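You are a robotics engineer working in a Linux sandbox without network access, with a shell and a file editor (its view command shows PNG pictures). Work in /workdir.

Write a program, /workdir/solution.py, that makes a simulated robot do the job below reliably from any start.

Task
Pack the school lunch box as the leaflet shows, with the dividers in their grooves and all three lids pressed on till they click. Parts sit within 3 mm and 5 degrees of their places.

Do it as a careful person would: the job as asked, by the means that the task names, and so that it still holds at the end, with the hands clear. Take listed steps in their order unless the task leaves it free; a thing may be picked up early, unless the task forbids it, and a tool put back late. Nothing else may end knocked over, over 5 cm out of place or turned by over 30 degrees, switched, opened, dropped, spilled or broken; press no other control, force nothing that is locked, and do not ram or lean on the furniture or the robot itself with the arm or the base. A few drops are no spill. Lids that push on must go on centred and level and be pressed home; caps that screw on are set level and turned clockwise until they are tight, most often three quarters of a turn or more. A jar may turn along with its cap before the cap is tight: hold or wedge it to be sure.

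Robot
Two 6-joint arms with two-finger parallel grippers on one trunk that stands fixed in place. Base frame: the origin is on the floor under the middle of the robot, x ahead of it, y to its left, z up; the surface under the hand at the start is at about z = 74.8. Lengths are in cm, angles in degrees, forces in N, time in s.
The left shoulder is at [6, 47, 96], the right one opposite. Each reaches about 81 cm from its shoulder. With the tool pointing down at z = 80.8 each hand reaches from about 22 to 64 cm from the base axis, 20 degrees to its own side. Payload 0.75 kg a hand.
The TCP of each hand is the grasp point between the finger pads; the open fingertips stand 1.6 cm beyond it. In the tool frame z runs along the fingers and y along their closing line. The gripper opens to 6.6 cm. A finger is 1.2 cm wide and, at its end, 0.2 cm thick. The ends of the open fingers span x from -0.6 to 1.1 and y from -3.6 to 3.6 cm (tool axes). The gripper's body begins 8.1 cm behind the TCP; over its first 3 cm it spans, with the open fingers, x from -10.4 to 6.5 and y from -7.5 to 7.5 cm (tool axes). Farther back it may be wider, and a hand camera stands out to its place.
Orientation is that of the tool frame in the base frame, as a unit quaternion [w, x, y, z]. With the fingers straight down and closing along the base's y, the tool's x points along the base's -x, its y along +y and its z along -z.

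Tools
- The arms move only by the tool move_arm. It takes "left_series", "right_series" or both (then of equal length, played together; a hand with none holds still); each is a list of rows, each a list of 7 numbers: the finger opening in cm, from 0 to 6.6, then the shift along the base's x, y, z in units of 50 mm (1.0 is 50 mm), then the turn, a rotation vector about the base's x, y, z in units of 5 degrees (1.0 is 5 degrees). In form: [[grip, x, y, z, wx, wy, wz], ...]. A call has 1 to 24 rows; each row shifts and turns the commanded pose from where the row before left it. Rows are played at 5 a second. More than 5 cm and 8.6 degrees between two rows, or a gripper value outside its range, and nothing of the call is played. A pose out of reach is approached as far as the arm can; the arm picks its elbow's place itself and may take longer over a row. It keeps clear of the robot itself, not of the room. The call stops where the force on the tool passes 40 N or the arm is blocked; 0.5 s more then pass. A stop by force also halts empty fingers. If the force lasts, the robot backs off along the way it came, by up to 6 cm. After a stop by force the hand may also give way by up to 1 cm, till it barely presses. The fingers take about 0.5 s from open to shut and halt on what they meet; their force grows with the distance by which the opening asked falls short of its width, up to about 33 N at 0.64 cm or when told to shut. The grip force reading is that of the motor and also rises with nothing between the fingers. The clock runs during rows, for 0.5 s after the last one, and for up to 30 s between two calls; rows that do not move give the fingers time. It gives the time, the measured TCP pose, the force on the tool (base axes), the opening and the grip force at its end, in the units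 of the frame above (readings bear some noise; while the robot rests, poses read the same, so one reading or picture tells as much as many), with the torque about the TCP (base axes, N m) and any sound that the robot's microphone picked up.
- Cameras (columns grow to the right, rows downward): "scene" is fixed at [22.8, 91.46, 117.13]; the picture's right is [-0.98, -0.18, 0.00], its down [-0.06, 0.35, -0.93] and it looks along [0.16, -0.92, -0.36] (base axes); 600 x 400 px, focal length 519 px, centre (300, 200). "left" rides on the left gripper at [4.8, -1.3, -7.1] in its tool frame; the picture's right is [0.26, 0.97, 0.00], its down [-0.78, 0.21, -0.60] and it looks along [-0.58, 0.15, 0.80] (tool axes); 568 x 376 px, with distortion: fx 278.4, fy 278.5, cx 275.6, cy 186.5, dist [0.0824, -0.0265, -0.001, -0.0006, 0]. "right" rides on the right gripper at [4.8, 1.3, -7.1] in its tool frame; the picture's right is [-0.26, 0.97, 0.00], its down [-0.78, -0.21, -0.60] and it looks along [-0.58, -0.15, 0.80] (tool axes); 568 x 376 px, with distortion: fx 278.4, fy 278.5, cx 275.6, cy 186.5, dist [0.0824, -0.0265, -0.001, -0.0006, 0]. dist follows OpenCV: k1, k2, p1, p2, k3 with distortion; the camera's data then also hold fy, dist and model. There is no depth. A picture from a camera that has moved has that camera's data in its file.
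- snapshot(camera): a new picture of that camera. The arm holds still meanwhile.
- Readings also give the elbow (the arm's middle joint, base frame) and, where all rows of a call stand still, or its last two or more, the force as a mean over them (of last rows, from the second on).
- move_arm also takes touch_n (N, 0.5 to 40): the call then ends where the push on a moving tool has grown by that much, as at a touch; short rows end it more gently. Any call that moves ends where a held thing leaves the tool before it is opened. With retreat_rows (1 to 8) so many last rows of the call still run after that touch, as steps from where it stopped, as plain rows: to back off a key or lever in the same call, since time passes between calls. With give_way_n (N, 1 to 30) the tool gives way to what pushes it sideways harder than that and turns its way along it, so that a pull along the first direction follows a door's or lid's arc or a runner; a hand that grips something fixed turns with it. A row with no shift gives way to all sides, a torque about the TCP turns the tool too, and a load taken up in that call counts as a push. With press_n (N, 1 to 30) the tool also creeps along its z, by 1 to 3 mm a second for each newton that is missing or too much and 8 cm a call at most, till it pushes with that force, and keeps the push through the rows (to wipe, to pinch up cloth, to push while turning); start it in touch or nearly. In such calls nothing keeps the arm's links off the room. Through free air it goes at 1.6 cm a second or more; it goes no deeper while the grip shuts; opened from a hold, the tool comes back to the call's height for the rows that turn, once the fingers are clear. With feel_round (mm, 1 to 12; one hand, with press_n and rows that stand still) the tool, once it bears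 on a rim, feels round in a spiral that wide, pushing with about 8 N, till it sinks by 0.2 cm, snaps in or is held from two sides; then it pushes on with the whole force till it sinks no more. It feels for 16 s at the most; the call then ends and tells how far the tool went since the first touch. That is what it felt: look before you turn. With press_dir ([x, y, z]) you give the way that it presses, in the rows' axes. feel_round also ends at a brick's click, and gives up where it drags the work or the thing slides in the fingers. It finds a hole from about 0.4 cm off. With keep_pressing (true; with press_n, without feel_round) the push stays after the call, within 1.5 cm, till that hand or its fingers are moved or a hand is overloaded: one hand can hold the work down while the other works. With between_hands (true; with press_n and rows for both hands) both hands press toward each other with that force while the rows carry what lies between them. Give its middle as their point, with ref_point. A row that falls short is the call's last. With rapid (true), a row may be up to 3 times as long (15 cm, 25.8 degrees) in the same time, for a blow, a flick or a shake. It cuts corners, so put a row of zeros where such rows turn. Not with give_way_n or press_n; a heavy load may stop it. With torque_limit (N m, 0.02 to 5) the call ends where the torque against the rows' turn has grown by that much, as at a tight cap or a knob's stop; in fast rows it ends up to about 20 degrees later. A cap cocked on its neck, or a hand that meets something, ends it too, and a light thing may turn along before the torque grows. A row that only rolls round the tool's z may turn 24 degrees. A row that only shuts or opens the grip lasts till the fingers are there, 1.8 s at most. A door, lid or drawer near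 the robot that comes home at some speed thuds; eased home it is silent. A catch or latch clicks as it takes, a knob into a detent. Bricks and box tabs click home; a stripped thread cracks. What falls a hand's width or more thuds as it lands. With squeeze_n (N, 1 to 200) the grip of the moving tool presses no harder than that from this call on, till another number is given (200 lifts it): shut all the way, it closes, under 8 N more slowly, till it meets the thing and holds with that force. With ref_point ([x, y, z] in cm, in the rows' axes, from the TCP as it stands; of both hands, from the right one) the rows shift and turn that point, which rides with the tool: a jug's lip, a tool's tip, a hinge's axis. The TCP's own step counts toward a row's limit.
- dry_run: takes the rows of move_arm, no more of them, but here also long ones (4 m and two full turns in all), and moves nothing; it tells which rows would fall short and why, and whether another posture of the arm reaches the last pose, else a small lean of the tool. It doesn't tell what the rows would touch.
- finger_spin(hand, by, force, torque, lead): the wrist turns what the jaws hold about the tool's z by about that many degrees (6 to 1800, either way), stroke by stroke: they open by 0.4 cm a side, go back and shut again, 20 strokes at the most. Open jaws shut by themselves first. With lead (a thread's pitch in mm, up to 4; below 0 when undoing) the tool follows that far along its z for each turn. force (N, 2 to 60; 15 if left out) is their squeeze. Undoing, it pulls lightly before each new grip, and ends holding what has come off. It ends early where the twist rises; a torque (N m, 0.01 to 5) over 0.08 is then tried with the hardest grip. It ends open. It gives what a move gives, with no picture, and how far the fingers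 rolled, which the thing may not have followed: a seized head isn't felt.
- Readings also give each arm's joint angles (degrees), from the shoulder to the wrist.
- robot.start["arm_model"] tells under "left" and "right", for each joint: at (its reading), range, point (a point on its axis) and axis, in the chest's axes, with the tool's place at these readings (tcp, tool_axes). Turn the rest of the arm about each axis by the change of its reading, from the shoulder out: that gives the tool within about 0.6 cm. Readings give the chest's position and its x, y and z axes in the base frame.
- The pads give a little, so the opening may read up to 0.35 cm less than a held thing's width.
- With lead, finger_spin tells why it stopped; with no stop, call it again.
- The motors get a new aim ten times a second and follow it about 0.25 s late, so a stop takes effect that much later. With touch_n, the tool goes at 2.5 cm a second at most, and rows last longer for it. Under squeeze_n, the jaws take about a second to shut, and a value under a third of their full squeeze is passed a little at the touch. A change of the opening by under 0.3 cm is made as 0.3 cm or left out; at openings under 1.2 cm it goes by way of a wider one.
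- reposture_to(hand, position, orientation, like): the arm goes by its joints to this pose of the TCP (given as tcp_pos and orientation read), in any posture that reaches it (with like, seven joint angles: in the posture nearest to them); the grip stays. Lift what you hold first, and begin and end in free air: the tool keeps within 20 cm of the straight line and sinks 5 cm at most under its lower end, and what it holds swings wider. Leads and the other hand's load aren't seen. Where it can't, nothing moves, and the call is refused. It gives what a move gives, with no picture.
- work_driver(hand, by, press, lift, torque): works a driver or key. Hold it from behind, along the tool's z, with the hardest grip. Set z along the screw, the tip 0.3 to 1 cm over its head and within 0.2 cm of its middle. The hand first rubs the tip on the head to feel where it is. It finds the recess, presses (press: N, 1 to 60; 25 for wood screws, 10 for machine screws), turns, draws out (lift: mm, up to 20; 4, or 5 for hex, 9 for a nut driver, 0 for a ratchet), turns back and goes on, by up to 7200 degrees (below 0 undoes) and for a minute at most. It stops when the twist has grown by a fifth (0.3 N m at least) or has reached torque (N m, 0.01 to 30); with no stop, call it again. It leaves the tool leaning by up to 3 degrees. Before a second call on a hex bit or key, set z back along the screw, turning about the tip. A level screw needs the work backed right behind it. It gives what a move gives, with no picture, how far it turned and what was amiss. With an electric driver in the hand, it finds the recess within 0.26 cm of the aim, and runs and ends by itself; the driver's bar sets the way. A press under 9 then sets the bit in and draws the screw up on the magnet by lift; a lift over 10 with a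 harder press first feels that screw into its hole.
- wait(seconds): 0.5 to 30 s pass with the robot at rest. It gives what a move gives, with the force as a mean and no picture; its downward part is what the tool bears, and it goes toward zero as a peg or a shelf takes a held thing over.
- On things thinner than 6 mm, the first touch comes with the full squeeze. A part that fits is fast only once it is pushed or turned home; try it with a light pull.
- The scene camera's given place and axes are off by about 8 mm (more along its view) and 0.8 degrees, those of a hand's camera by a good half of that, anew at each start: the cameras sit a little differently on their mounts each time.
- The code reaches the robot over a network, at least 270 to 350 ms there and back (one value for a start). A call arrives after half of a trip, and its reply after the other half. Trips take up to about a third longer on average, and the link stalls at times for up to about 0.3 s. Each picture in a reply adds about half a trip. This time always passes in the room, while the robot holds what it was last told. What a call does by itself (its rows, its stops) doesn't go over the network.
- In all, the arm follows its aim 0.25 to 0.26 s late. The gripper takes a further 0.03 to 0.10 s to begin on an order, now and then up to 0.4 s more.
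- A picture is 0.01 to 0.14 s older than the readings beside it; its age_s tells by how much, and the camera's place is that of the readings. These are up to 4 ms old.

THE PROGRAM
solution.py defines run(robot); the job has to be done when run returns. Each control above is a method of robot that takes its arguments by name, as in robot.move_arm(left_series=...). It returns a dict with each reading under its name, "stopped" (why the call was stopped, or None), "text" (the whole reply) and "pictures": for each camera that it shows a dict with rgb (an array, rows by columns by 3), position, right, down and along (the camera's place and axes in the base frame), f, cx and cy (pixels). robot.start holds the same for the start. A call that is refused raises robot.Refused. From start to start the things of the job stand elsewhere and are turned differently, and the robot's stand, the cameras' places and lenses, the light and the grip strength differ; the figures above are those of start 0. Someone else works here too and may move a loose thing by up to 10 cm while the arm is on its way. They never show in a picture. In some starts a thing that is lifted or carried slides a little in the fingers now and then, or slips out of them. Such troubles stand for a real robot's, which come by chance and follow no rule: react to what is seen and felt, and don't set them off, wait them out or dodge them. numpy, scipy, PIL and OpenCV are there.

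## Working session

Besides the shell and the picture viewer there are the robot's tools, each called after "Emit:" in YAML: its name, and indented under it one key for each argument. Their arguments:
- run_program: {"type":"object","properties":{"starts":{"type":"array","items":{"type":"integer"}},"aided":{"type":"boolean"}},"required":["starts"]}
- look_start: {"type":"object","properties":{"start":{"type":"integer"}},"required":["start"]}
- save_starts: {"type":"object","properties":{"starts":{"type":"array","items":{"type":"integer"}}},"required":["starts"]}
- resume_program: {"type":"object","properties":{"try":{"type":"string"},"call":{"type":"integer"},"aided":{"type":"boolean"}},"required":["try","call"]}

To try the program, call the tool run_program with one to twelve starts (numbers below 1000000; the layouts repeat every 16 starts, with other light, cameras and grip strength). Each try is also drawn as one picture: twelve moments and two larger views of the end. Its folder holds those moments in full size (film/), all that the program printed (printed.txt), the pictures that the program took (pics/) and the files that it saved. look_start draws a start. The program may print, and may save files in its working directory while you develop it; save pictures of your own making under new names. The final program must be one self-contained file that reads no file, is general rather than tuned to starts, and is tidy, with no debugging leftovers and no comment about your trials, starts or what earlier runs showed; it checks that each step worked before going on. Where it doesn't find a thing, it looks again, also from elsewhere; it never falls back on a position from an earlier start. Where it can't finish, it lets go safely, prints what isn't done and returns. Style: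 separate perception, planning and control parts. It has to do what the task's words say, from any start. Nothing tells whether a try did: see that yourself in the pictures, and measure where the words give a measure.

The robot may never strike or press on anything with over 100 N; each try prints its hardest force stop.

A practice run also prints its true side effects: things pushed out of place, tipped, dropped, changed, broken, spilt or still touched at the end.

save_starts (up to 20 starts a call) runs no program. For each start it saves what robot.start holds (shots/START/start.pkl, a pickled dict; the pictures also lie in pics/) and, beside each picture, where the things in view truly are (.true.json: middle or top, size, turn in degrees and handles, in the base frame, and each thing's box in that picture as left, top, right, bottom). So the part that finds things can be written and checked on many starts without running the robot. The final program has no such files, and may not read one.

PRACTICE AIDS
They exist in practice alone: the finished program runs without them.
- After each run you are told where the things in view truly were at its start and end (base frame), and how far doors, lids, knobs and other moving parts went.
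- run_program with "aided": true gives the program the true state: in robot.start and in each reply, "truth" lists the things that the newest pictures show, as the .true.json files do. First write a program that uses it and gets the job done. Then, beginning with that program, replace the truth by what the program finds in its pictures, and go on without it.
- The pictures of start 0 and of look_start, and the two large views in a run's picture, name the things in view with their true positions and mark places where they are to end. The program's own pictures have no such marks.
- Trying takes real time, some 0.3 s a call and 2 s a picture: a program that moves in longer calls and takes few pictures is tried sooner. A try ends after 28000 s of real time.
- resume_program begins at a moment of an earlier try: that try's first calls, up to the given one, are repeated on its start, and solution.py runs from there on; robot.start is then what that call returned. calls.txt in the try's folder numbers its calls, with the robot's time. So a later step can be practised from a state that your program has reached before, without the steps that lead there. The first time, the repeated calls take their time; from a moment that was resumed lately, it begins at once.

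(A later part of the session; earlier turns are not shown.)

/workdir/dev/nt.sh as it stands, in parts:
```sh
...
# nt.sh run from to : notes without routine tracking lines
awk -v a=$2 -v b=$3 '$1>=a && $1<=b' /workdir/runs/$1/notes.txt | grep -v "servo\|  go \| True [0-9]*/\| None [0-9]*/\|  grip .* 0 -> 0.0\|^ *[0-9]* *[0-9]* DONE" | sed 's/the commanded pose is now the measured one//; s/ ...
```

```bash
cd /workdir && cat src/g_planning.py
```

```text
# =============================================================================
# Planning: grips, free room and viewpoints
# =============================================================================
REACH = 58.5  # from shoulder to wrist
EXTRA_MOVE = 5.0  # what one more move costs, as against reaching far or leaning the hand
NO_WAY_ON = 35.0  # what it costs if a thing that is set down can't go on to its goal from there
RISE = 7.0  # the arm has to reach this high over any grip, too


class Grip:
    """How a kind is taken: its width, the grip's height on it, and how far the fingertips reach past that.

    Only to be shifted, the thing may be gripped higher by what is to spare."""

    def __init__(self, width, height, depth, opening=OPEN, spots=((0, 0, 0),), squeeze=200, spare=0.0):
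        self.width, self.height, self.depth, self.opening = width, height, depth, opening
        self.spots, self.squeeze, self.spare = spots, squeeze, spare
        self.release = width + (0.45 if width > 2 else 1.3)


GRIPS = {
    BOX: Grip(0.7, 4.0, 0.6, 3.0, [(7.8, y, 90) for y in (0, 1.8, -1.8, 5.4, -5.4, 8.8, -8.8)]
              + [(x, 10.8, 0) for x in (2, -2, 5.5, -5.5)]),
    LONG_DIVIDER: Grip(0.3, 3.1, 0.6, 2.4, [(x, 0, yaw) for x in (2.2, -2.2, 3.7, -3.7) for yaw in (0, 180)]),
    SHORT_DIVIDER: Grip(0.3, 3.1, 0.6, 2.4),
    FREEZER_BLOCK: Grip(5.4, 1.1, 0.45, 6.4, [(x, 0, 0) for x in (0, -1.5, -3)]),
    SANDWICH: Grip(5.2, 2.0, 0.7, squeeze=4, spare=1.1),
    MUFFIN: Grip(5.4, 3.0, 0.6, squeeze=4, spare=1.0),
    SATSUMA: Grip(5.4, 1.95, 0.45, squeeze=6, spare=1.3),
    BOX_LID: Grip(1.5, 4.0, 0.5, 4.0),
    **dict.fromkeys((PURPLE_POT, YELLOW_POT), Grip(5.5, 4.2, 0.5, spare=0.5)),
    **dict.fromkeys((CLOSED_PURPLE_POT, CLOSED_YELLOW_POT), Grip(5.7, 5.1, 0.55, spare=0.4)),
    **dict.fromkeys((PURPLE_LID, YELLOW_LID), Grip(5.7, 0.85, 0.45))}


class Goal:
    """Where a thing is to go: a pose on another thing, or in the room."""

    def __init__(self, base, local):
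        self.base, self.local = base, local

    @property
    def pose(self):
        return self.base.pose @ self.local if self.base else self.local

    def turned(self, symmetry):
        return Goal(self.base, self.local @ symmetry)

    def nearest(self, thing):
        """The same goal, turned by that symmetry of a thing which lies nearest to its pose."""
        yaw, period = yaw_of(inverse(self.pose) @ thing.pose), thing.kind.period
        return self.turned(flat_pose(0, 0, 0, yaw - wrap(yaw, period) if period else yaw))

    def miss(self, thing):
        """How far a thing's middle is off sideways and in height, and by what angle it is turned and tilted."""
        local = inverse(self.nearest(thing).pose) @ thing.pose
        shift = local[:3, 3] + (local[:3, 2] - Z) * thing.kind.height / 2
        return np.linalg.norm(shift[:2]), abs(shift[2]), abs(yaw_of(local)), tilt_of(local)

    def seats(self, thing):
        """Whether a thing sits in its grooves, its compartment or on its rim, if not yet exactly."""
        sideways, height, turned, tilt = self.miss(thing)
        if thing.kind in DIVIDERS:
            return sideways < 0.3 and height < 0.3 and max(turned, tilt) < 3.5
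        if thing.kind in LIDS:
            return sideways < 0.35 and height + 0.6 * thing.kind.radius * tilt * DEG < 0.6
        return sideways < 1.3 and height < 0.5 and tilt < 8


class Grasp:
    """A way to move a thing: the tool's pose on it, after turning the thing's frame by one of its symmetries."""

    def __init__(self, cost, side, hold, opening, first_turn, last_turn):
        self.cost, self.side, self.hold, self.opening = cost, side, hold, opening
        self.first_turn, self.last_turn = first_turn, last_turn

    def tool_on(self, thing):
        return thing.pose @ self.first_turn @ self.hold


def lean_cost(lean):
    return (lean / (25 if lean > 0 else 18)) ** 2


def reach_cost(reach):
    return np.where(reach < REACH, (np.maximum(reach - 50, 0) / 4) ** 2, np.inf)


def posture_cost(side, tool, rise=RISE):
    joints = joints_for(side, tool)
    if not within_range(joints, 12):
        return np.inf
    reach = max(stretch(side, tool), stretch(side, shifted(tool, Z * rise)))
    return float(reach_cost(reach)) + 0.5 * (joints[5] / 120) ** 2


def within_reach(side, tool):
    """Whether an arm can get to a pose at all, without the margins that a plan keeps."""
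    return stretch(side, shifted(tool, Z * 4)) < REACH + 1.4 and within_range(joints_for(side, tool), 5)


@functools.lru_cache(maxsize=None)
def holds(kind):
    """The tool's poses on a kind, their costs, and the turns that leave the kind as it was."""
    grip, poses, costs = GRIPS[kind], [], []
    for (x, y, yaw), lean in itertools.product(grip.spots, range(-25, 46, 5)):
        rotation = leaning(yaw, lean)
        poses.append(pose((x, y, grip.height) - rotation @ (FINGERTIP - Z * grip.depth), rotation))
        costs.append(lean_cost(lean) + (0.3 if kind is FREEZER_BLOCK else 0.05) * (y if yaw == 90 else x) ** 2)
    turns = [flat_pose(0, 0, 0, yaw) for yaw in range(0, 360, kind.period or 15)]
    return np.array(poses), np.array(costs), np.array(turns)


def reach_costs(kind, side, poses):
    """A quick estimate that leaves out obstacles: the cost of each hold on a thing at each pose."""
    tools, _, turns = holds(kind)
    wrists = np.einsum("tij,hj->thi", turns, [np.r_[wrist_of(tool), 1] for tool in tools])
    arms = np.einsum("pij,thj->pthi", np.reshape(poses, (-1, 4, 4))[:, :3], wrists) - SHOULDERS[side]
    return reach_cost(np.linalg.norm(arms + Z * RISE, axis=-1).min(1) + 0.3)


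def direct_costs(kind, start, goals):
    """A quick estimate of what it costs one hand to bring a thing from a pose to each of some others."""
    return np.min([holds(kind)[1] + reach_costs(kind, side, start) + reach_costs(kind, side, goals)
                   for side in SIDES], axis=(0, 2))


def handling_costs(kind, poses):
    """A quick estimate of what it costs the better hand to grip a thing at each of some poses."""
    return np.min([holds(kind)[1] + reach_costs(kind, side, poses) for side in SIDES], axis=(0, 2))


def transfer_costs(kind, start, goals, handover=4.0):
    """Like direct_costs, but a thing that stands by itself may be set down on the way for the other hand."""
    relayed = EXTRA_MOVE + handover + min(handling_costs(kind, start)[0], 10) + handling_costs(kind, goals)
    return np.minimum(direct_costs(kind, start, goals), np.inf if kind in DIVIDERS else relayed)


def gripper(opening):
    return fingers(opening) + PALM


def chair_back(mat, sign):
    """The room that a chair may take which is pushed in at the table's end beyond a mat."""
    inner = MAT_HALF[1] + 6
    corners = [(x, sign * y, z) for x in (-8, 60) for y, z in [(inner, 0), (inner + 7, 27), (60, 27), (60, 0)]]
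    return Solid(apply(mat.pose, corners))


class Obstacles:
    """The table, the things on it, and whatever stands behind and beside them."""
    PALM_WIRE = np.vstack([solid.wire(3.0) for solid in PALM])

    def __init__(self, scene, without=()):
        things = [thing for thing in scene.known() + scene.mats
                  if thing.sightings and thing not in without and not scene.holder(thing)]
        self.points = np.vstack([apply(thing.pose, thing.kind.wire) for thing in things] + [np.zeros((0, 3))])
        self.solids = [(inverse(thing.pose), solid) for thing in things for solid in thing.kind.body]
        self.far_edge = scene.far_edge
        self.chairs = [chair_back(mat, sign) for mat, sign in zip(scene.mats, (1, -1)) if mat.sightings]

    def clearance(self, tool, opening, enough=1.0):
        """The least room round the gripper, up to what is enough."""
        solids = gripper(opening)
        corners = apply(tool, np.vstack([solid.corners for solid in solids]))
        heights = corners[:, 2] - TABLE
        room = min(enough, heights.min(), (self.far_edge + 2 + heights / 2 - corners[:, 0]).min())
        for chair in self.chairs:
            room = min(room, chair.distance(np.r_[corners, apply(tool, self.PALM_WIRE)]).min() - 2)
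        points = apply(inverse(tool), self.points)
        points = points[(np.abs(points[:, :2]) < (13, 9)).all(1) & (points[:, 2] < 3)]
        pairs = [(solid, points) for solid in solids]
        pairs += [(solid, apply(to_thing, corners[heights < 10])) for to_thing, solid in self.solids]
        for solid, points in pairs:
            near = points[((points - solid.middle) ** 2).sum(1) < (solid.radius + enough) ** 2]
            if len(near):
                room = min(room, solid.distance(near).min())
        return room

    def drop(self, tool, opening):
        """How far above a pose the fingers have to stay to be clear."""
        height = 0.0
        while height < 6:
            room = self.clearance(shifted(tool, Z * height), opening, 0.2)
            if room > 0.04:
                return height
            height += max(0.1, -room)
        return np.inf


def cheapest(costs, extra, limit):
    """The least sum of a listed cost and a further one that is slow to reckon, and its index."""
    best = (limit, None)
    for index in np.argsort(costs):
        if costs[index] >= best[0]:
            break
        best = min(best, (costs[index] + extra(index), index), key=lambda entry: entry[0])
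    return best if best[1] is not None else (np.inf, None)


def room_cost(room):
    return ((0.8 - min(room, 0.8)) / 0.3) ** 2 if room > 0.05 else np.inf


def fall_cost(height):
    return 3 * height if height < 3.3 else np.inf


def plan_grasp(scene, thing, start, goal, without=()):
    """The cheapest grasp that takes a thing from one pose to another, or None."""
    grip, (tools, costs, turns) = GRIPS[thing.kind], holds(thing.kind)
    obstacles = Obstacles(scene, [thing, *without])
    best = Grasp(np.inf, None, None, None, None, None)
    for side in scene.free_sides():
        bounds = costs + reach_costs(thing.kind, side, [start, goal]).sum(0)
        for index in np.argsort(bounds):
            if bounds[index] >= best.cost:
                break
            firsts, lasts = start @ turns @ tools[index], goal @ turns @ tools[index]
            first, first_turn = cheapest([posture_cost(side, tool) for tool in firsts], lambda k: room_cost(
                obstacles.clearance(firsts[k], grip.opening) + 0.4 * (grip.height < 1.5)), best.cost - costs[index])
            if first_turn is None:
                continue
            last, last_turn = cheapest([posture_cost(side, tool) for tool in lasts], lambda k: fall_cost(
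                obstacles.drop(lasts[k], grip.release)), best.cost - costs[index] - first)
            if costs[index] + first + last < best.cost:
                best = Grasp(costs[index] + first + last, side, tools[index], grip.opening,
                             turns[first_turn], turns[last_turn])
    return best if best.side else None


def plan_shift(scene, thing, goal):
    """The cheapest grasp, as high on a thing as the walls round it demand, that shifts it a little; or None."""
    grip, (tools, costs, turns) = GRIPS[thing.kind], holds(thing.kind)
    obstacles = Obstacles(scene, [thing])
    grasps = [Grasp(cost + posture_cost(side, thing.pose @ turned @ tool) + tightness, side, tool,
                    min(grip.width + play, OPEN), turned, turned)
              for side in scene.free_sides() for tool, cost in zip(tools, costs) for turned in turns
              for play, tightness in ((0.9, 0), (0.55, 2), (0.25, 6))]

    def height(grasp):
        return max(obstacles.drop(grasp.tool_on(thing), grasp.opening),
                   obstacles.drop(goal @ grasp.last_turn @ grasp.hold, min(grip.release, grasp.opening)))

    _, index = cheapest([grasp.cost for grasp in grasps], lambda k: np.interp(
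        height(grasps[k]), [0, grip.spare + 0.01], [0, 3], right=np.inf), np.inf)
    if index is None:
        return None
    grasps[index].hold = shifted(grasps[index].hold, Z * height(grasps[index]))
    return grasps[index]


def plan_drag(scene, goal):
    """The cheapest pinch on a wall by which to drag the box along its cleared lane to a goal, or None."""
    tools, costs, turns = holds(BOX)
    box, opening = scene.box, GRIPS[BOX].opening
    cleared = [box] + in_the_way(scene, lane(box, goal))
    before, after = Obstacles(scene, cleared), Obstacles(scene, cleared + scene.packed())
    grasps = [Grasp(cost + posture_cost(side, box.pose @ turned @ tool) + posture_cost(side, goal @ turned @ tool),
                    side, tool, opening, turned, turned)
              for side in scene.free_sides() for tool, cost in zip(tools, costs) for turned in turns]
    _, index = cheapest([grasp.cost for grasp in grasps], lambda k: room_cost(min(
        before.clearance(grasps[k].tool_on(box), opening),
        after.clearance(goal @ grasps[k].first_turn @ grasps[k].hold, opening))), np.inf)
    return None if index is None else grasps[index]


def plan_touch(scene, point, without):
    """The side and pose in which shut fingers best press down on a point, or None."""
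    obstacles, options = Obstacles(scene, without), []
    for side, yaw, lean in itertools.product(scene.free_sides(), range(0, 360, 15), range(0, 46, 5)):
        rotation = leaning(yaw, lean)
        options.append((side, pose(point - rotation @ (FINGERTIP + 0.5 * X * min(lean / 5, 1)), rotation), lean))
    _, index = cheapest([posture_cost(side, tool) + lean_cost(lean) for side, tool, lean in options],
                        lambda k: room_cost(obstacles.clearance(options[k][1], 0) + 0.5), np.inf)
    return None if index is None else options[index][:2]


class FloorPlan:
    """A map of how far each spot is from the edges of the table and of the mats, and from other things."""
    CELL, CORNER, SHAPE = 0.25, np.array([0.0, -90.0]), (400, 720)

    def __init__(self, scene, footprints=(), with_edges=True):
        free = np.zeros(self.SHAPE, np.uint8)
        mats = [apply(mat.pose, MAT.foot) for mat in scene.mats]
        sideways = np.vstack(mats)[:, 1]
        low, high = self.cells([(scene.near_edge, sideways.min()), (scene.far_edge, sideways.max())])
        free[low[0]:high[0], low[1]:high[1]] = 1
        cv2.polylines(free, [self.hull(points) for points in mats], True, 0)
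        free |= not with_edges
        for points in footprints:
            cv2.fillConvexPoly(free, self.hull(points), 0)
        self.room = cv2.distanceTransform(free, cv2.DIST_L2, 5) * self.CELL

    def cells(self, points):
        cells = np.round((np.asarray(points)[..., :2] - self.CORNER) / self.CELL).astype(np.int32)
        return np.clip(cells, 0, np.array(self.SHAPE, np.int32) - 1)

    def hull(self, points):
        return cv2.convexHull(np.ascontiguousarray(self.cells(points)[:, ::-1]))

    def margins(self, kind, poses):
        """The least room round a kind at each of some poses."""
        rim = kind.wire[np.unique(np.round(kind.wire[:, :2] / 0.7), axis=0, return_index=True)[1]]
        cells = self.cells(np.einsum("pij,nj->pni", poses[:, :2, :3], rim) + poses[:, None, :2, 3])
        return self.room[cells[..., 0], cells[..., 1]].min(1)


def footprint(kind, *poses, margin=0.0):
    """Points whose hull covers a thing on its way over some poses."""
    points = np.vstack([apply(at, kind.wire) for at in poses])
    points = cv2.convexHull(points[:, :2].astype(np.float32))[:, 0]
    return (points[:, None] + ring(margin, 0, 8)[:, :2]).reshape(-1, 2)


def overlap(first, second):
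    hulls = [cv2.convexHull(points.astype(np.float32)) for points in (first, second)]
    return cv2.intersectConvexConvex(*hulls)[0] > 0


def in_the_way(scene, area):
    """The things outside the box that stand in an area."""
    return [thing for thing in scene.parts if thing.sightings and not thing.parent
            and thing.kind not in DIVIDERS + (BOX_LID,) and overlap(footprint(thing.kind, thing.pose), area)]


def lane(box, goal):
    """The area that the box needs on its way to a goal, with room for a finger."""
    return footprint(BOX, box.pose, goal, margin=1.2)


def table_spots(scene):
    return np.array(list(itertools.product(np.arange(scene.near_edge + 3, scene.far_edge - 3), np.arange(-60, 60))))


def handover_costs(scene, stations):
    """For each pose of the box, what it costs both hands to reach the best spot that it leaves free."""
    floor, spots = FloorPlan(scene), table_spots(scene)
    spots = spots[floor.room[tuple(floor.cells(spots).T)] > 3.5]
    places = np.c_[spots, scene.ground(SANDWICH, spots)]
    poses, costs = np.array([pose(place) for place in places]), holds(SATSUMA)[1]
    costs = sum((np.where(costs > 1.5, np.inf, costs) + reach_costs(SATSUMA, side, poses)).min(1) for side in SIDES)
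    free = [(np.abs(apply(inverse(station), places)[:, :2]) > (12.8, 15.8)).any(1) for station in stations]
    return np.minimum(np.where(free, costs, np.inf).min(1), NO_WAY_ON)


def plan_station(scene, tasks, shunned):
    """Where the box best stands for the tasks to come: (kind, its poses now, its place in the box)."""
    box, yaw = scene.box, np.mean([yaw_of(mat.pose) for mat in scene.mats])
    places = itertools.product(np.arange(scene.near_edge + 9, scene.near_edge + 22), box.place[1] + np.arange(-16, 17))
    poses = np.array([flat_pose(x, y, TABLE, yaw) for x, y in places])
    poses = np.r_[[box.pose], poses[FloorPlan(scene).margins(BOX, poses) > 0.7]]
    costs, handover = np.r_[0, np.full(len(poses) - 1, EXTRA_MOVE)], handover_costs(scene, poses)
    for kind, starts, local in tasks:
        costs += np.minimum(np.min([transfer_costs(kind, start, poses @ local, handover) for start in starts], 0), 100)
    for at in shunned:
        costs += 100 * (np.linalg.norm(poses[:, :3, 3] - at[:3, 3], axis=1) < 3)

    def effort(index):
        if index and plan_drag(scene, poses[index]) is None:
            return np.inf
        return EXTRA_MOVE * len(in_the_way(scene, lane(box, poses[index]))) if index else 0

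    return poses[cheapest(costs, effort, np.inf)[1]]


def plan_rest(scene, thing, goal, keep_free, without=(), gone=()):
    """The best free spot on a thing's way to a goal: the cost of both legs, the spot and the first grasp.

    Some things may be left out of account altogether, and others as gone by the second leg."""
    kind, spots = thing.kind, table_spots(scene)
    turns = [flat_pose(0, 0, 0, yaw) for yaw in (range(-90, 90, 15) if kind.period else [0])]
    others = [footprint(other.kind, other.pose) for other in scene.known() if other not in [thing, *without]]
    floor = FloorPlan(scene, keep_free + others)
    spots = spots[floor.room[tuple(floor.cells(spots).T)] > GRIPS[kind].width / 2]
    poses = np.array([shifted(turned, place) for place in np.c_[spots, scene.ground(kind, spots)] for turned in turns])
    poses = poses[floor.margins(kind, poses) > 0.8] if len(poses) else poses
    best = (np.inf, None, None)
    if not len(poses):
        return best
    crowding = np.maximum(3.5 - FloorPlan(scene, others, False).margins(kind, poses), 0) ** 2 / 2
    costs = direct_costs(kind, thing.pose, poses) + np.minimum(direct_costs(kind, goal, poses), NO_WAY_ON) + crowding
    costs += 0.03 * np.linalg.norm(poses[:, :3, 3] - thing.place, axis=1)
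    for _ in range(20):
        index = np.argmin(costs)
        if costs[index] >= best[0]:
            break
        first = plan_grasp(scene, thing, thing.pose, poses[index], without=without)
        if first:
            second = plan_grasp(scene, thing, poses[index], goal, without=[*without, *gone])
            cost = first.cost + min(second.cost if second else np.inf, NO_WAY_ON) + crowding[index]
            best = min(best, (cost, poses[index], first), key=lambda plan: plan[0])
        alike = np.abs(wrap(np.arctan2(poses[:, 1, 0], poses[:, 0, 0]) / DEG - yaw_of(poses[index]), 180)) < 40
        costs[alike & (np.linalg.norm(poses[:, :3, 3] - poses[index, :3, 3], axis=1) < 2.5)] = np.inf
    return best


def plan_draw(thing):
    """The point on a flat thing's top by which to draw it toward the nearer arm, and how far."""
    toward = min(((shoulder - thing.place) * [1, 1, 0] for shoulder in SHOULDERS.values()), key=np.linalg.norm)
    toward /= np.linalg.norm(toward)
    along = np.sign(thing.pose[:3, 0] @ toward) * 0.65 * thing.kind.wire[:, 0].max()
    return np.array([along, 0, thing.kind.height]), 8 * toward


def skeleton(side, tool):
    """Points along an arm from its elbow to its fingers."""
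    _, points, _ = chain(side, joints_for(side, tool))
    return np.vstack([np.linspace(points[2], points[3], 8), np.linspace(points[3], tool[:3, 3] - 8 * tool[:3, 2], 4)])


def arms_apart(side, tool, other_side, other):
    """Whether two arms keep well clear of each other."""
    bones = np.linalg.norm(skeleton(side, tool)[:, None] - skeleton(other_side, other), axis=-1).min()
    if bones < 13 or bones > 32:
        return bones > 32
    solids = gripper(OPEN)
    corners = np.vstack([solid.corners for solid in solids])
    return all(solid.distance(apply(inverse(a) @ b, corners)).min() > 4
               for a, b in ((tool, other), (other, tool)) for solid in solids)


def viewpoint(hand, target, distance, swing, lean, row=130):
    """The tool's pose from which its camera shows a target in a row of the picture, between the fingers."""
    toward = target - SHOULDERS[hand.side]
    rotation = leaning(np.arctan2(toward[1], toward[0]) / DEG + swing * (1 if hand.side == "left" else -1), lean)
    ray = np.array([0, (row - 186) / 278, 1])
    return pose(target - rotation @ apply(hand.camera.local, ray / np.linalg.norm(ray) * distance), rotation)


def plan_post(scene, hand, worker, targets):
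    """The pose from which an idle hand best watches the other one work at some points, or None."""
    target, best = targets.mean(0), (np.inf, None)
    busy = [shifted(worker.tool.pose, Z * rise) for rise in (-5, 0, RISE)]
    obstacles = Obstacles(scene)
    for distance, swing, lean in itertools.product(range(24, 41, 4), range(-75, 76, 25), (0, 12, 24, 36)):
        tool = viewpoint(hand, target, distance, swing, lean)
        cost = distance / 6 + posture_cost(hand.side, tool, 0) / 2 + ((lean - 24) / 20) ** 2
        if cost >= best[0] or tool[2, 3] < TABLE + 12 or obstacles.clearance(tool, OPEN, 2) < 2:
            continue
        camera = tool @ hand.camera.local
        ahead = apply(inverse(camera), targets)
        cost += 6 * hidden(ahead / ahead[:, 2:], ahead[:, 2] - 0.3,
                           [(inverse(busy[1]) @ camera, gripper(worker.opening))]).mean()
        if cost < best[0] and all(arms_apart(hand.side, tool, worker.side, other) for other in busy):
            best = (cost, tool)
    return best[1]
```

```bash
cd /workdir && for s in 33 35 41 40 42; do echo "== $s"; grep -n "adopt sandwich\|sandwich False\|mats \|found \|adopt purple pot m\|purple pot False" runs/016_start$s/notes.txt | sed 's/  */ /g' | cut -c1-170 | head -24; done
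```

```text
== 33
10: 18 67 mats True edges 27.5 64.0 [[46.2, 43.8, 76.0], [45.2, -16.4, 75.4]]
17: 20 78 #16 adopt purple pot m1.10 [48.61 -6.26 76. ] y-0 t0 [48.0, -6.6, 78.5]
21: 20 78 #16 adopt sandwich m1.06 [32.16 -3.05 76. ] y47 t0 [31.6, -3.4, 77.4]
24: 22 90 #18 adopt sandwich m0.82 [20.86 2.56 74.8 ] y90 t0 [31.6, -3.4, 77.4]
27: 44 188 found True [('sandwich', 1)]
134: 186 662 #122 r purple pot False 12/73 v0.84 
135: 186 662 #122 adopt purple pot m0.99 [48.05 -9.1 76.01] y0 t0 [47.4, -9.6, 78.5]
163: 233 833 #140 l sandwich False 36/102 v1.00 
168: 236 847 #143 adopt sandwich m0.98 [ 31.43 -29.57 76.07] y170 t17 [30.5, -31.3, 77.1]
169: 237 852 found True []
181: 273 964 #153 adopt sandwich m0.95 [32.2 -3.19 75.99] y48 t0 [31.6, -3.4, 77.4]
== 35
10: 18 71 mats True edges 27.5 64.0 [[45.5, 33.8, 76.0], [46.2, -26.2, 75.4]]
20: 20 82 #16 adopt sandwich m1.07 [ 35.7 -15.94 76. ] y-1 t0 [35.2, -15.7, 77.4]
23: 22 94 #18 adopt purple pot m1.07 [31.68 2.14 74.8 ] y-0 t0 [31.1, 2.3, 77.3]
24: 24 105 #20 adopt sandwich m0.96 [ 31.91 -41.24 75.57] y171 t15 [31.4, -41.3, 76.9]
29: 39 174 found True []
142: 210 758 #127 adopt sandwich m1.04 [ 31.87 -41.15 75.54] y170 t18 [31.4, -41.3, 76.9]
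159: 227 822 #130 adopt sandwich m0.90 [ 32.66 -41.28 74.8 ] y170 t0 [31.4, -41.3, 76.9]
160: 228 828 #131 r sandwich False 28/48 v1.00 
162: 237 873 #139 adopt sandwich m1.04 [ 31.67 -41.86 74.8 ] y171 t0 [31.4, -41.3, 76.9]
165: 244 906 found True []
168: 247 919 #146 adopt sandwich m0.92 [ 32.14 -42.01 74.79] y170 t0 [31.4, -41.3, 76.9]
== 41
10: 18 68 mats False edges 0.0 85.0 [[45.7, 25.7, 76.0], [46.2, -36.2, 75.4]]
13: 19 72 mats False edges 0.0 85.0 [[45.7, 25.7, 76.0], [46.2, -36.2, 75.4]]
16: 20 75 mats False edges 0.0 85.0 [[45.7, 25.7, 76.0], [46.2, -36.2, 75.4]]
19: 21 80 mats False edges 0.0 85.0 [[45.7, 25.7, 76.0], [46.2, -36.2, 75.4]]
22: 22 84 mats False edges 0.0 85.0 [[45.7, 25.7, 76.0], [46.2, -36.2, 75.4]]
25: 23 88 mats False edges 0.0 85.0 [[45.7, 25.7, 76.0], [46.2, -36.2, 75.4]]
28: 25 96 mats False edges 0.0 85.0 [[45.7, 25.7, 76.0], [46.2, -36.2, 75.4]]
31: 26 100 mats False edges 0.0 85.0 [[45.7, 25.7, 76.0], [46.2, -36.2, 75.4]]
34: 27 104 mats True edges 27.5 64.0 [[45.7, 25.7, 76.0], [46.2, -36.2, 75.4]]
42: 29 117 #24 adopt sandwich m1.09 [ 31.97 -18.22 74.8 ] y143 t0 [31.7, -18.5, 76.2]
43: 29 117 #24 adopt purple pot m1.07 [ 29.97 -38.37 75.4 ] y-0 t13 [29.4, -38.6, 77.9]
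47: 31 130 #26 adopt sandwich m0.81 [ 34.65 -50.74 74.8 ] y150 t0 [33.1, -48.3, 77.4]
52: 39 164 #33 l sandwich False 8/30 v1.00 
57: 42 180 found True []
123: 149 534 #86 l sandwich False 3/35 v0.45 
125: 149 534 #87 r sandwich False 4/50 v0.62 
126: 149 534 #87 adopt sandwich m0.80 [ 39.94 -17.23 74.8 ] y143 t0 [39.6, -17.3, 76.2]
188: 220 793 #130 adopt sandwich m0.88 [ 33.38 -48.21 76.01] y150 t0 [33.1, -48.3, 77.4]
189: 221 798 found True []
262: 317 1126 !! anchor Refused('it found no way there; nothing moved')
263: 317 1126 !! look_around Refused('it found no way there; nothing moved')
264: 317 1126 PRINT Giving up: it found no way there; nothing moved.
268: 318 1127 !! anchor Refused('it found no way there; nothing moved')
302:Refused: it found no way there; nothing moved
== 40
10: 18 69 mats True edges 27.5 64.0 [[46.2, 33.8, 76.0], [46.2, -26.2, 75.4]]
21: 20 81 #16 adopt sandwich m1.08 [ 35.38 -15.86 76. ] y-0 t0 [35.2, -15.7, 77.4]
22: 20 81 #16 adopt purple pot m1.07 [30.68 -1.9 74.8 ] y0 t0 [30.4, -1.8, 77.3]
25: 24 102 #20 adopt sandwich m0.97 [ 30.68 -40.58 75.53] y93 t17 [30.2, -40.2, 77.0]
30: 33 143 #28 r sandwich False 17/49 v1.00 
31: 40 177 #34 adopt sandwich m1.04 [ 30.68 -40.41 75.56] y94 t17 [30.2, -40.2, 77.0]
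32: 44 195 found True [('sandwich', 1)]
== 42
10: 18 68 mats True edges 33.0 70.0 [[51.2, 23.8, 76.0], [51.2, -36.2, 75.4]]
18: 20 80 #16 adopt purple pot m1.06 [ 38.81 -24.81 76. ] y-0 t0 [38.0, -25.0, 78.5]
22: 20 80 #16 adopt sandwich m0.97 [ 38.54 -16.81 74.8 ] y99 t0 [37.8, -17.0, 76.2]
26: 24 102 #20 adopt sandwich m0.99 [ 38.69 -50.79 75.69] y0 t16 [37.4, -51.1, 77.0]
32: 40 173 found True []
```

```bash
cd /workdir && cat dev/v1.py && sed -n 135,185p runs/016_start35/notes.txt | sed 's/the commanded pose is now the measured one//; s/  */ /g' | cut -c1-220
```

```text
exec(open('/workdir/dev/u1.py').read())
run=sys.argv[1]; L=load(run); ims=[]
for spec in sys.argv[2:]:
    i,idx=map(int,spec.split(':')); s=L[i]; nxt=L[min(i+1,len(L)-1)]
    p,parts=parts_of(s,idx)
    ims.append(label(overlay(p,parts),spec))
sheet(ims,4,'a')
 197 714 #122 r freezer block True 133/133 v0.39 true [-0.1 0.1 4.5] foot 3.7 y-90 t1 est [-0.07 0.03 4.6 ] y0.1 t0.3
 197 714 #123 l freezer block True 24/35 v0.40 true [-0.1 0.1 4.5] foot 3.7 y-90 t1 est [-0.04 0.03 4.62] y0.1 t0.3
 197 714 servo [-0.05 0.03 -0.05 -0.01 0.27 0.15]
 198 717 LETGO freezer block fall 3.06 true [-0.1 0. 4.2] foot 3.3 y-90 t0 est [-0.02 -0.03 4.29] y0.0 t0.2
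 206 744 INSPECT freezer block true [-0.1 0. 1.2] foot 0.4 y-90 t0 est [-0.01 -0. 1.22] y-0.0 t0.3
 206 744 DONE freezer block true [-0.1 0. 1.2] foot 0.4 y-90 t0 est [-0.01 -0. 1.22] y-0.0 t0.3
 206 744 take sandwich <right c4.5 at[0.73 0. ] y0 l-20 t0,180>
 210 758 #127 adopt sandwich m1.04 [ 31.87 -41.15 75.54] y170 t18 [31.4, -41.3, 76.9]
 211 764 go right err [0.14 0.1 1.94] [-3.3, -1.9, -0.5]
 212 768 go right err [0.18 0.16 1.88] [1.3, 0.4, 2.4]
 213 771 go right err [0.09 0.07 1.7 ] [3.5, -2.1, 0.6]
 214 775 go right err [ 0.05 -0.13 2.03] [-3.7, 3.7, -1.1]
 216 782 REPLY right hand out of reach, approached as far as the arm can: row 7 (row 7: the arm would meet the robot's body; short by 0.3 cm and 0.0 degrees)
 216 782 go right err [-0.12 -0.41 5.31] [1.1, -1.2, 4.7]
 217 783 REPLY right hand out of reach, approached as far as the arm can: row 1 (row 1: joint 6 at its end (1 is at the shoulder); short by 0.9 cm and 1.0 degrees)
 218 787 go right err [-0.28 -0.79 6.48] [8.2, 0.2, -4.1]
 219 788 REPLY right hand out of reach, approached as far as the arm can: row 2 (row 2: joint 6 at its end (1 is at the shoulder); short by 2.9 cm and 2.0 degrees)
 220 793 go right err [-0.25 -0.8 6.78] [-1.2, -0.1, 4.3]
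 221 794 REPLY right hand out of reach, approached as far as the arm can: row 2 (row 2: joint 6 at its end (1 is at the shoulder); short by 2.5 cm and 2.0 degrees)
 222 798 go right err [-0.14 -1.42 7.48] [8.2, -2.5, 1.9]
 223 805 grip right 0 -> 0.02 0.1
 224 807 !! take Trouble("the sandwich isn't where it should be")
 224 807 PRINT Going on after a mishap: the sandwich isn't where it should be.
 224 807 look_around [sandwich] [ 31.89 -41.13 75.55]
 227 822 #130 adopt sandwich m0.90 [ 32.66 -41.28 74.8 ] y170 t0 [31.4, -41.3, 76.9]
 228 828 #131 r sandwich False 28/48 v1.00 
 231 843 REPLY right hand out of reach, approached as far as the arm can: row 9 (row 9: the arm would meet the robot's body; short by 0.6 cm and 0.0 degrees)
 237 873 #139 adopt sandwich m1.04 [ 31.67 -41.86 74.8 ] y171 t0 [31.4, -41.3, 76.9]
 240 888 #142 l satsuma None 11/21 v0.84 
 243 901 #144 l satsuma None 10/20 v1.00 
 244 906 found True []
 244 906 take sandwich <right c10.1 at[0.29 0. ] y0 l10 t180,0>
 247 919 go right err [-1.38 -2.03 5.49] [-2.6, -1.9, -0.5]
 247 919 #146 adopt sandwich m0.92 [ 32.14 -42.01 74.79] y170 t0 [31.4, -41.3, 76.9]
 248 925 go right err [-2.01 -2.18 5.78] [-2.9, 0.8, 1.3]
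 249 929 go right err [-2.19 -2.17 5.53] [0.0, -1.7, -1.8]
 250 932 go right err [-2.54 -2.11 5.32] [-5.9, 0.1, 1.7]
 251 936 go right err [-2.7 -2.08 5.17] [-2.4, 0.8, 1.4]
 252 941 go right err [-3.13 -2.15 5.2 ] [0.3, -0.9, 0.8]
 253 945 go right err [-3.46 -2.16 5.02] [1.3, -1.2, 1.6]
 254 949 go right err [-3.79 -2.18 4.86] [-6.0, 0.1, -0.4]
 255 953 go right err [-4. -2.1 4.69] [-3.6, 0.4, -3.5]
 256 960 grip right 0 -> 0.01 0.0
 257 962 !! take Trouble("the sandwich isn't where it should be")
 257 962 PRINT Going on after a mishap: the sandwich isn't where it should be.
 257 962 look_around [sandwich] [ 32.2 -42. 74.8]
 258 964 go right err [-2.92 -1.87 4.19] [7.3, 0.3, -0.3]
 258 964 !! look_around Trouble('the right arm has no free way')
 258 964 PRINT Going on after a mishap: the right arm has no free way.
 258 964 look_around [sandwich] [ 32.2 -42. 74.8]
 258 964 !! look_around Trouble('the right arm has no free way')
```

```bash
cd /workdir && cat dev/u1.py
```

```text
exec(open('/workdir/dev/an.py').read())
def load(run):
    L=pickle.load(open(f'/workdir/runs/{run}/log.pkl','rb'))
    for s in L: s['c']['rgb']=cv2.imdecode(s['c']['rgb'],1)
    return L
def sheet(ims,cols,name,scale=1):
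    ims=[cv2.resize(i,None,fx=scale,fy=scale,interpolation=cv2.INTER_AREA) if scale!=1 else i for i in ims]
    h=max(i.shape[0] for i in ims); w=max(i.shape[1] for i in ims)
    ims=[np.pad(i,((0,h-i.shape[0]),(0,w-i.shape[1]),(0,0))) for i in ims]
    while len(ims)%cols: ims.append(np.zeros_like(ims[0]))
    im=np.vstack([np.hstack(ims[k:k+cols]) for k in range(0,len(ims),cols)])
    cv2.imwrite(f'/workdir/tmp/{name}.png',im[...,::-1])
def label(im,t):
    im=np.ascontiguousarray(im).astype(np.uint8).copy(); cv2.putText(im,str(t),(4,18),0,.6,(255,255,0),2); return im
def wires(s,im=None,kinds=None):
    p=Picture(s['c']); im=(s['c']['rgb'] if im is None else im).copy()
    K={k.name:k for k in globals().values() if isinstance(k,Kind)}
    for n,P,k in s['things']:
        if k and (kinds is None or n in kinds):
            a=apply(inverse(s['cam'])@P,K[n].wire); a=a[a[:,2]>1]
            for x in p.pixels(a[::3]):
                if abs(x).max()<2000: cv2.circle(im,tuple(np.round(x).astype(int).tolist()),0,(255,0,0),-1)
    return im
KINDS={k.name:k for k in list(globals().values()) if isinstance(k,Kind)}
NAMES={'lunch box':'teal lunch box','sandwich':'sandwich quarter','purple pot':'purple snack pot','yellow pot':'yellow snack pot','muffin':'chocolate muffin','box lid':'lunch box lid'}
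class FakeHand: pass
def parts_of(s,idx,P=None):
    n,Q,_=s['things'][idx]; P=Q if P is None else P; p=Picture(s['c'])
    bodies=[(t,fingers(o)+(PALM if k!=s['side'] else [])) for k,(t,o) in s['tools'].items()]
    bodies+=[(q,KINDS[m].body) for j,(m,q,k) in enumerate(s['things']) if k and j!=idx and m!='mat']
    screens=[(inverse(a)@s['cam'],b) for a,b in bodies]
    return p,View(None,p,None).outlines(KINDS[n],screens)(inverse(s['cam'])@P)
```

```bash
cd /workdir && cat src/b_kinematics.py src/h_control.py
```

```text
# =============================================================================
# Kinematics
# =============================================================================
SIDES = ("left", "right")
SHOULDERS = {"left": np.array([6.0, 47.0, 96.0]), "right": np.array([6.0, -47.0, 96.0])}
UPPER_ARM, UPPER_ARM_BEND, FOREARM, HAND = 30.594, 11.31, 30.0, 19.99
JOINT_RANGES = np.array([[-175, 175], [-104, 70], [2, 178], [-175, 175], [-105, 126], [-175, 175]])
DOWN = np.diag([-1.0, 1.0, -1.0])
OPEN = 6.6


def about_y(angle):
    c, s = np.cos(angle * DEG), np.sin(angle * DEG)
    return np.array([[c, 0, s], [0, 1, 0], [-s, 0, c]])


def about_z(angle):
    c, s = np.cos(angle * DEG), np.sin(angle * DEG)
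    return np.array([[c, -s, 0], [s, c, 0], [0, 0, 1]])


def leaning(yaw, lean):
    """The tool pointing down, leaning forward about its level closing line."""
    return about_z(yaw) @ about_y(-lean) @ DOWN


def chain(side, joints):
    """The tool's pose, and each joint's point and axis."""
    waist = about_z(joints[0])
    forearm = waist @ about_y(joints[1] + joints[2])
    rolled = forearm @ about_z(joints[3])
    hand = rolled @ about_y(joints[4]) @ about_z(joints[5])
    shoulder = SHOULDERS[side]
    elbow = shoulder + (waist @ about_y(joints[1] + UPPER_ARM_BEND))[:, 2] * UPPER_ARM
    wrist = elbow + forearm[:, 2] * FOREARM
    points = np.array([shoulder, shoulder, elbow, wrist, wrist, wrist])
    axes = np.array([Z, waist[:, 1], waist[:, 1], forearm[:, 2], rolled[:, 1], hand[:, 2]])
    return pose(wrist + hand[:, 2] * HAND, hand), points, axes


def tool_at(side, joints):
    return chain(side, joints)[0]


def wrist_of(tool):
    return tool[:3, 3] - tool[:3, 2] * HAND


def stretch(side, tool):
    """The distance from shoulder to wrist."""
    return np.linalg.norm(wrist_of(tool) - SHOULDERS[side])


def joints_for(side, tool):
    """The joint angles, elbow up, that put the tool at a pose."""
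    x, y, z = wrist_of(tool) - SHOULDERS[side]
    cosine = (x * x + y * y + z * z - UPPER_ARM ** 2 - FOREARM ** 2) / (2 * UPPER_ARM * FOREARM)
    bend = np.arccos(np.clip(cosine, -1, 1))
    waist = np.arctan2(y, x) / DEG
    upper = (np.arctan2(np.hypot(x, y), z)
             - np.arctan2(FOREARM * np.sin(bend), UPPER_ARM + FOREARM * np.cos(bend))) / DEG
    rest = (about_z(waist) @ about_y(upper + bend / DEG)).T @ tool[:3, :3]
    return np.array([waist, upper - UPPER_ARM_BEND, bend / DEG + UPPER_ARM_BEND,
                     np.arctan2(rest[1, 2], rest[0, 2]) / DEG,
                     np.arccos(np.clip(rest[2, 2], -1, 1)) / DEG,
                     np.arctan2(rest[2, 1], -rest[2, 0]) / DEG])


def lever_arms(side, joints, point):
    """How far a point that rides with the tool moves for a degree of each joint."""
    _, points, axes = chain(side, joints)
    return np.cross(axes, point - points).T * DEG


def within_range(joints, margin):
    """Whether joint angles keep off their stops, and the wrist off its dead centre."""
    margins = margin * np.array([1, 0.3, 1, 1, 1, 1])
    inside = (joints > JOINT_RANGES[:, 0] + margins) & (joints < JOINT_RANGES[:, 1] - margins)
    return inside.all() and joints[4] > margin


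def yaw_and_lean(tool):
    """The tool's turn about the vertical, and the rotation vector of its lean after that turn."""
    rotation = tool[:3, :3] @ DOWN
    axis = np.cross(rotation[2], Z)
    lean = axis / (np.linalg.norm(axis) + 1e-12) * tilt_of(rotation)
    return yaw_of(rotation @ turn(-lean)), lean


def line(start, goal):
    """Close poses on the straight way from one pose to another."""
    distance, angle = gap(start, goal)
    return [between(start, goal, share) for share in np.linspace(0, 1, int(max(distance, angle / 3)) + 2)]


def sweep(side, start, goal):
    """Close poses along which the wrist goes straight and the hand turns the way its joints allow."""
    (yaw, lean), (last_yaw, last_lean) = yaw_and_lean(start), yaw_and_lean(goal)
    short = wrap(last_yaw - yaw)
    for swing in (short, short - np.copysign(360, short)):
        count = int(max(gap(start, goal)[0] / 1.5, abs(swing) / 4, np.linalg.norm(last_lean - lean) / 3)) + 2
        path = []
        for share in np.linspace(0, 1, count):
            rotation = about_z(yaw + share * swing) @ turn(lean + share * (last_lean - lean)) @ DOWN
            position = (1 - share) * wrist_of(start) + share * wrist_of(goal) + HAND * rotation[:, 2]
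            position[2] = (1 - share) * start[2, 3] + share * goal[2, 3]
            path.append(pose(position, rotation))
        joints = np.array([joints_for(side, tool) for tool in path])
        if np.abs(np.diff(joints, axis=0)).max() < 60 and all(within_range(q, 5.0) for q in joints[1:-1]):
            return path
    return None


# =============================================================================
# Control: moving the arms
# =============================================================================
class Joints:
    """Sag and friction of an arm's soft joints, learnt from where the arm comes to rest."""
    STIFFNESS = np.array([2.0, 4.4, 3.9, 0.6, 1.2, 0.25])  # N m a degree
    FRICTION = np.array([0.19, 1.0, 0.38, 0.25, 0.35, 0.33])  # degrees by which a joint trails
    STILL = np.array([0.05, 0.08, 0.12, 0.12, 0.12, 0.2])  # a smaller turn isn't asked for

    def __init__(self):
        self.terms = np.c_[[0, -0.1, 0.25, 0, 0, 0], self.FRICTION]
        self.spread = np.array([np.diag([0.5 * f, 0.15 * f]) ** 2 for f in self.FRICTION])

    @staticmethod
    def loading(angles):
        """How the arm's weight adds to each joint's sag, and by what factor it changes its friction."""
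        _, points, axes = chain("left", angles)
        load = np.linalg.norm((points[3] + 8 * axes[5] - points[0])[:2]) / 50
        return np.array([0, 1.7 * load, 0, 0, 0, 0]), np.array([1, 0.28 + 0.9 * load, 1, 1, 1, 1])

    def aim(self, angles, senses):
        """The command under which joints that turn in those senses arrive at those angles."""
        sag, factors = self.loading(angles)
        return angles - sag - self.terms[:, 0] + self.terms[:, 1] * factors * senses

    def learn(self, angles, misses, senses, travel):
        factors = self.loading(angles)[1]
        for j, friction in enumerate(self.FRICTION):
            self.spread[j] += np.diag([0.03 + 0.15 * friction * min(travel / 40, 1), 0.01 * friction]) ** 2
            if senses[j]:
                row = np.array([1, -senses[j] * factors[j]])
                gain = self.spread[j] @ row / (row @ self.spread[j] @ row + 0.13 ** 2)
                self.terms[j] += gain * np.clip(misses[j], -0.5, 0.5)
                self.spread[j] -= np.outer(gain, row @ self.spread[j])


def paced(costs):
    """Where along a path each row ends, if a row may cost one: gentle at both ends."""
    total = max(costs.sum(), 1e-6)
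    count = int(total) + 3
    rows = np.arange(count)
    speeds = np.minimum(np.minimum((rows + 1) / 2, 0.15 * 2.0 ** (count - 1 - rows)), 1)
    while speeds.sum() < total:
        speeds = np.insert(speeds, len(speeds) // 2, 1)
    marks = np.cumsum(speeds) / speeds.sum() * total
    return np.interp(marks, np.r_[0, np.cumsum(costs)], np.arange(len(costs) + 1))


class Arm:
    """Moves one hand along true poses."""

    def __init__(self, robot, hand):
        self.robot, self.hand, self.side = robot, hand, hand.side
        self.joints = Joints()
        self.grip, self.adrift, self.clicks, self.mounts = OPEN, False, 0, []
        self.read(robot.start)
        self.command = tool_at(self.side, self.joints.aim(hand.flange.readings, 0))

    @property
    def pose(self):
        return self.hand.tool.pose

    def read(self, reply):
        """The joint angles come rounded; the tool's place refines them."""
        self.reply = reply
        self.clicks += bool(re.search(r"heard:.*(snap|click)", reply["text"]))
        mirror = -1 if self.side == "left" else 1
        angles = np.array(reply[self.side + "_joint angles"])[[0, 1, 3, 4, 5, 6]] * [mirror, 1, 1, mirror, 1, mirror]
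        place = tool_at(self.side, angles)[:3, 3]
        self.hand.read(angles + np.linalg.pinv(lever_arms(self.side, angles, place), 0.1)
                       @ (reply[self.side + "_tcp_pos"] - place))
        self.hand.opening = reply[self.side + "_gripper_width"]

    def read_camera(self, picture):
        """A picture's place tells the joint angles finely, once the first few have shown how it rides on the tool."""
        nominal = camera_mount(self.side)
        if len(self.mounts) < 10:
            self.mounts.append(step_of(inverse(tool_at(self.side, self.hand.flange.readings) @ nominal) @ picture.given))
        self.hand.read(joints_for(self.side, picture.given @ inverse(nominal @ nudge(np.mean(self.mounts, 0)))))

    def play(self, commands, **options):
        """Send commanded poses as rows; tells why they were stopped, if so."""
        rows = []
        for command in commands:
            shift = command[:3, 3] - self.command[:3, 3]
            rotation = turn_vector(command[:3, :3] @ self.command[:3, :3].T)
            count = int(max(np.linalg.norm(shift) / 4.8, np.linalg.norm(rotation) / 8.4)) + 1
            rows += [[float(self.grip), *map(float, np.r_[shift, rotation] / 5 / count)]] * count
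            self.command = command
        for part in np.array_split(np.array(rows), (len(rows) + 23) // 24):
            self.read(self.robot.move_arm(**{self.side + "_series": part.tolist()}, **options))
            if self.reply["stopped"]:
                self.command, self.adrift = tool_at(self.side, self.hand.flange.readings), True
                return self.reply["stopped"]
        return None

    def follow(self, path, pace=3.5, free=True, **options):
        """Go along close true poses by so many cm a row, making up for sag and friction."""
        start = self.hand.flange.readings
        joints = np.array([self.hand.readings_for(tool) for tool in path])
        steps = np.array([gap(a, b) for a, b in zip(path, path[1:])])
        costs = np.max([steps[:, 0] / pace, steps[:, 1] / (2.2 * pace),
                        np.abs(np.diff(joints, axis=0)).max(1) / (3 * pace)], axis=0)
        anchor, senses, commands = start.copy(), np.zeros(6), []
        for at in paced(costs):
            angles = np.array([np.interp(at, np.arange(len(path)), joint) for joint in joints.T])
            moving = np.abs(angles - anchor) > Joints.STILL
            senses[moving], anchor[moving] = np.sign(angles - anchor)[moving], angles[moving]
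            commands.append(tool_at(self.side, self.joints.aim(angles, senses)))
        commands += [commands[-1]] * 2 + [tool_at(self.side, self.joints.aim(angles, 0))]
        stopped = self.play(commands, **options)
        if free and not stopped:
            self.joints.learn(angles, self.hand.flange.readings - angles, senses, np.linalg.norm(angles - start))
        return stopped

    def go(self, target, pace=1.0, **options):
        return self.follow(line(self.pose, target), pace, **options)

    def push(self, force):
        """Press straight down with about that force, and let up again."""
        angles = self.hand.flange.readings
        torques = -lever_arms(self.side, angles, tool_at(self.side, angles)[:3, 3])[2] / DEG / 100
        resting = self.joints.aim(angles, 0)
        loaded = self.joints.aim(angles, np.clip(torques * 20, -1, 1)) + force * torques / Joints.STIFFNESS
        shares = [0.25, 0.5, 0.7, 0.85, 1, 1, 1, 1]
        stopped = self.play([tool_at(self.side, resting + share * (loaded - resting)) for share in shares])
        self.play([tool_at(self.side, self.joints.aim(self.hand.flange.readings, 0))] * 2)
        return stopped

    def anchor(self, command):
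        """Put the commanded pose at a known place again, as is needed after a stop."""
        vector = turn_vector(command[:3, :3]) * DEG
        angle = np.linalg.norm(vector)
        self.read(self.robot.reposture_to(
            hand=self.side, position=command[:3, 3].tolist(), like=self.reply[self.side + "_joint angles"],
            orientation=np.r_[np.cos(angle / 2), np.sin(angle / 2) * vector / angle].tolist()))
        self.command, self.adrift = command, bool(self.reply["stopped"])

    def set_grip(self, opening, rows=3, **options):
        self.grip = opening
        return self.play([self.command] * rows, **options)
```

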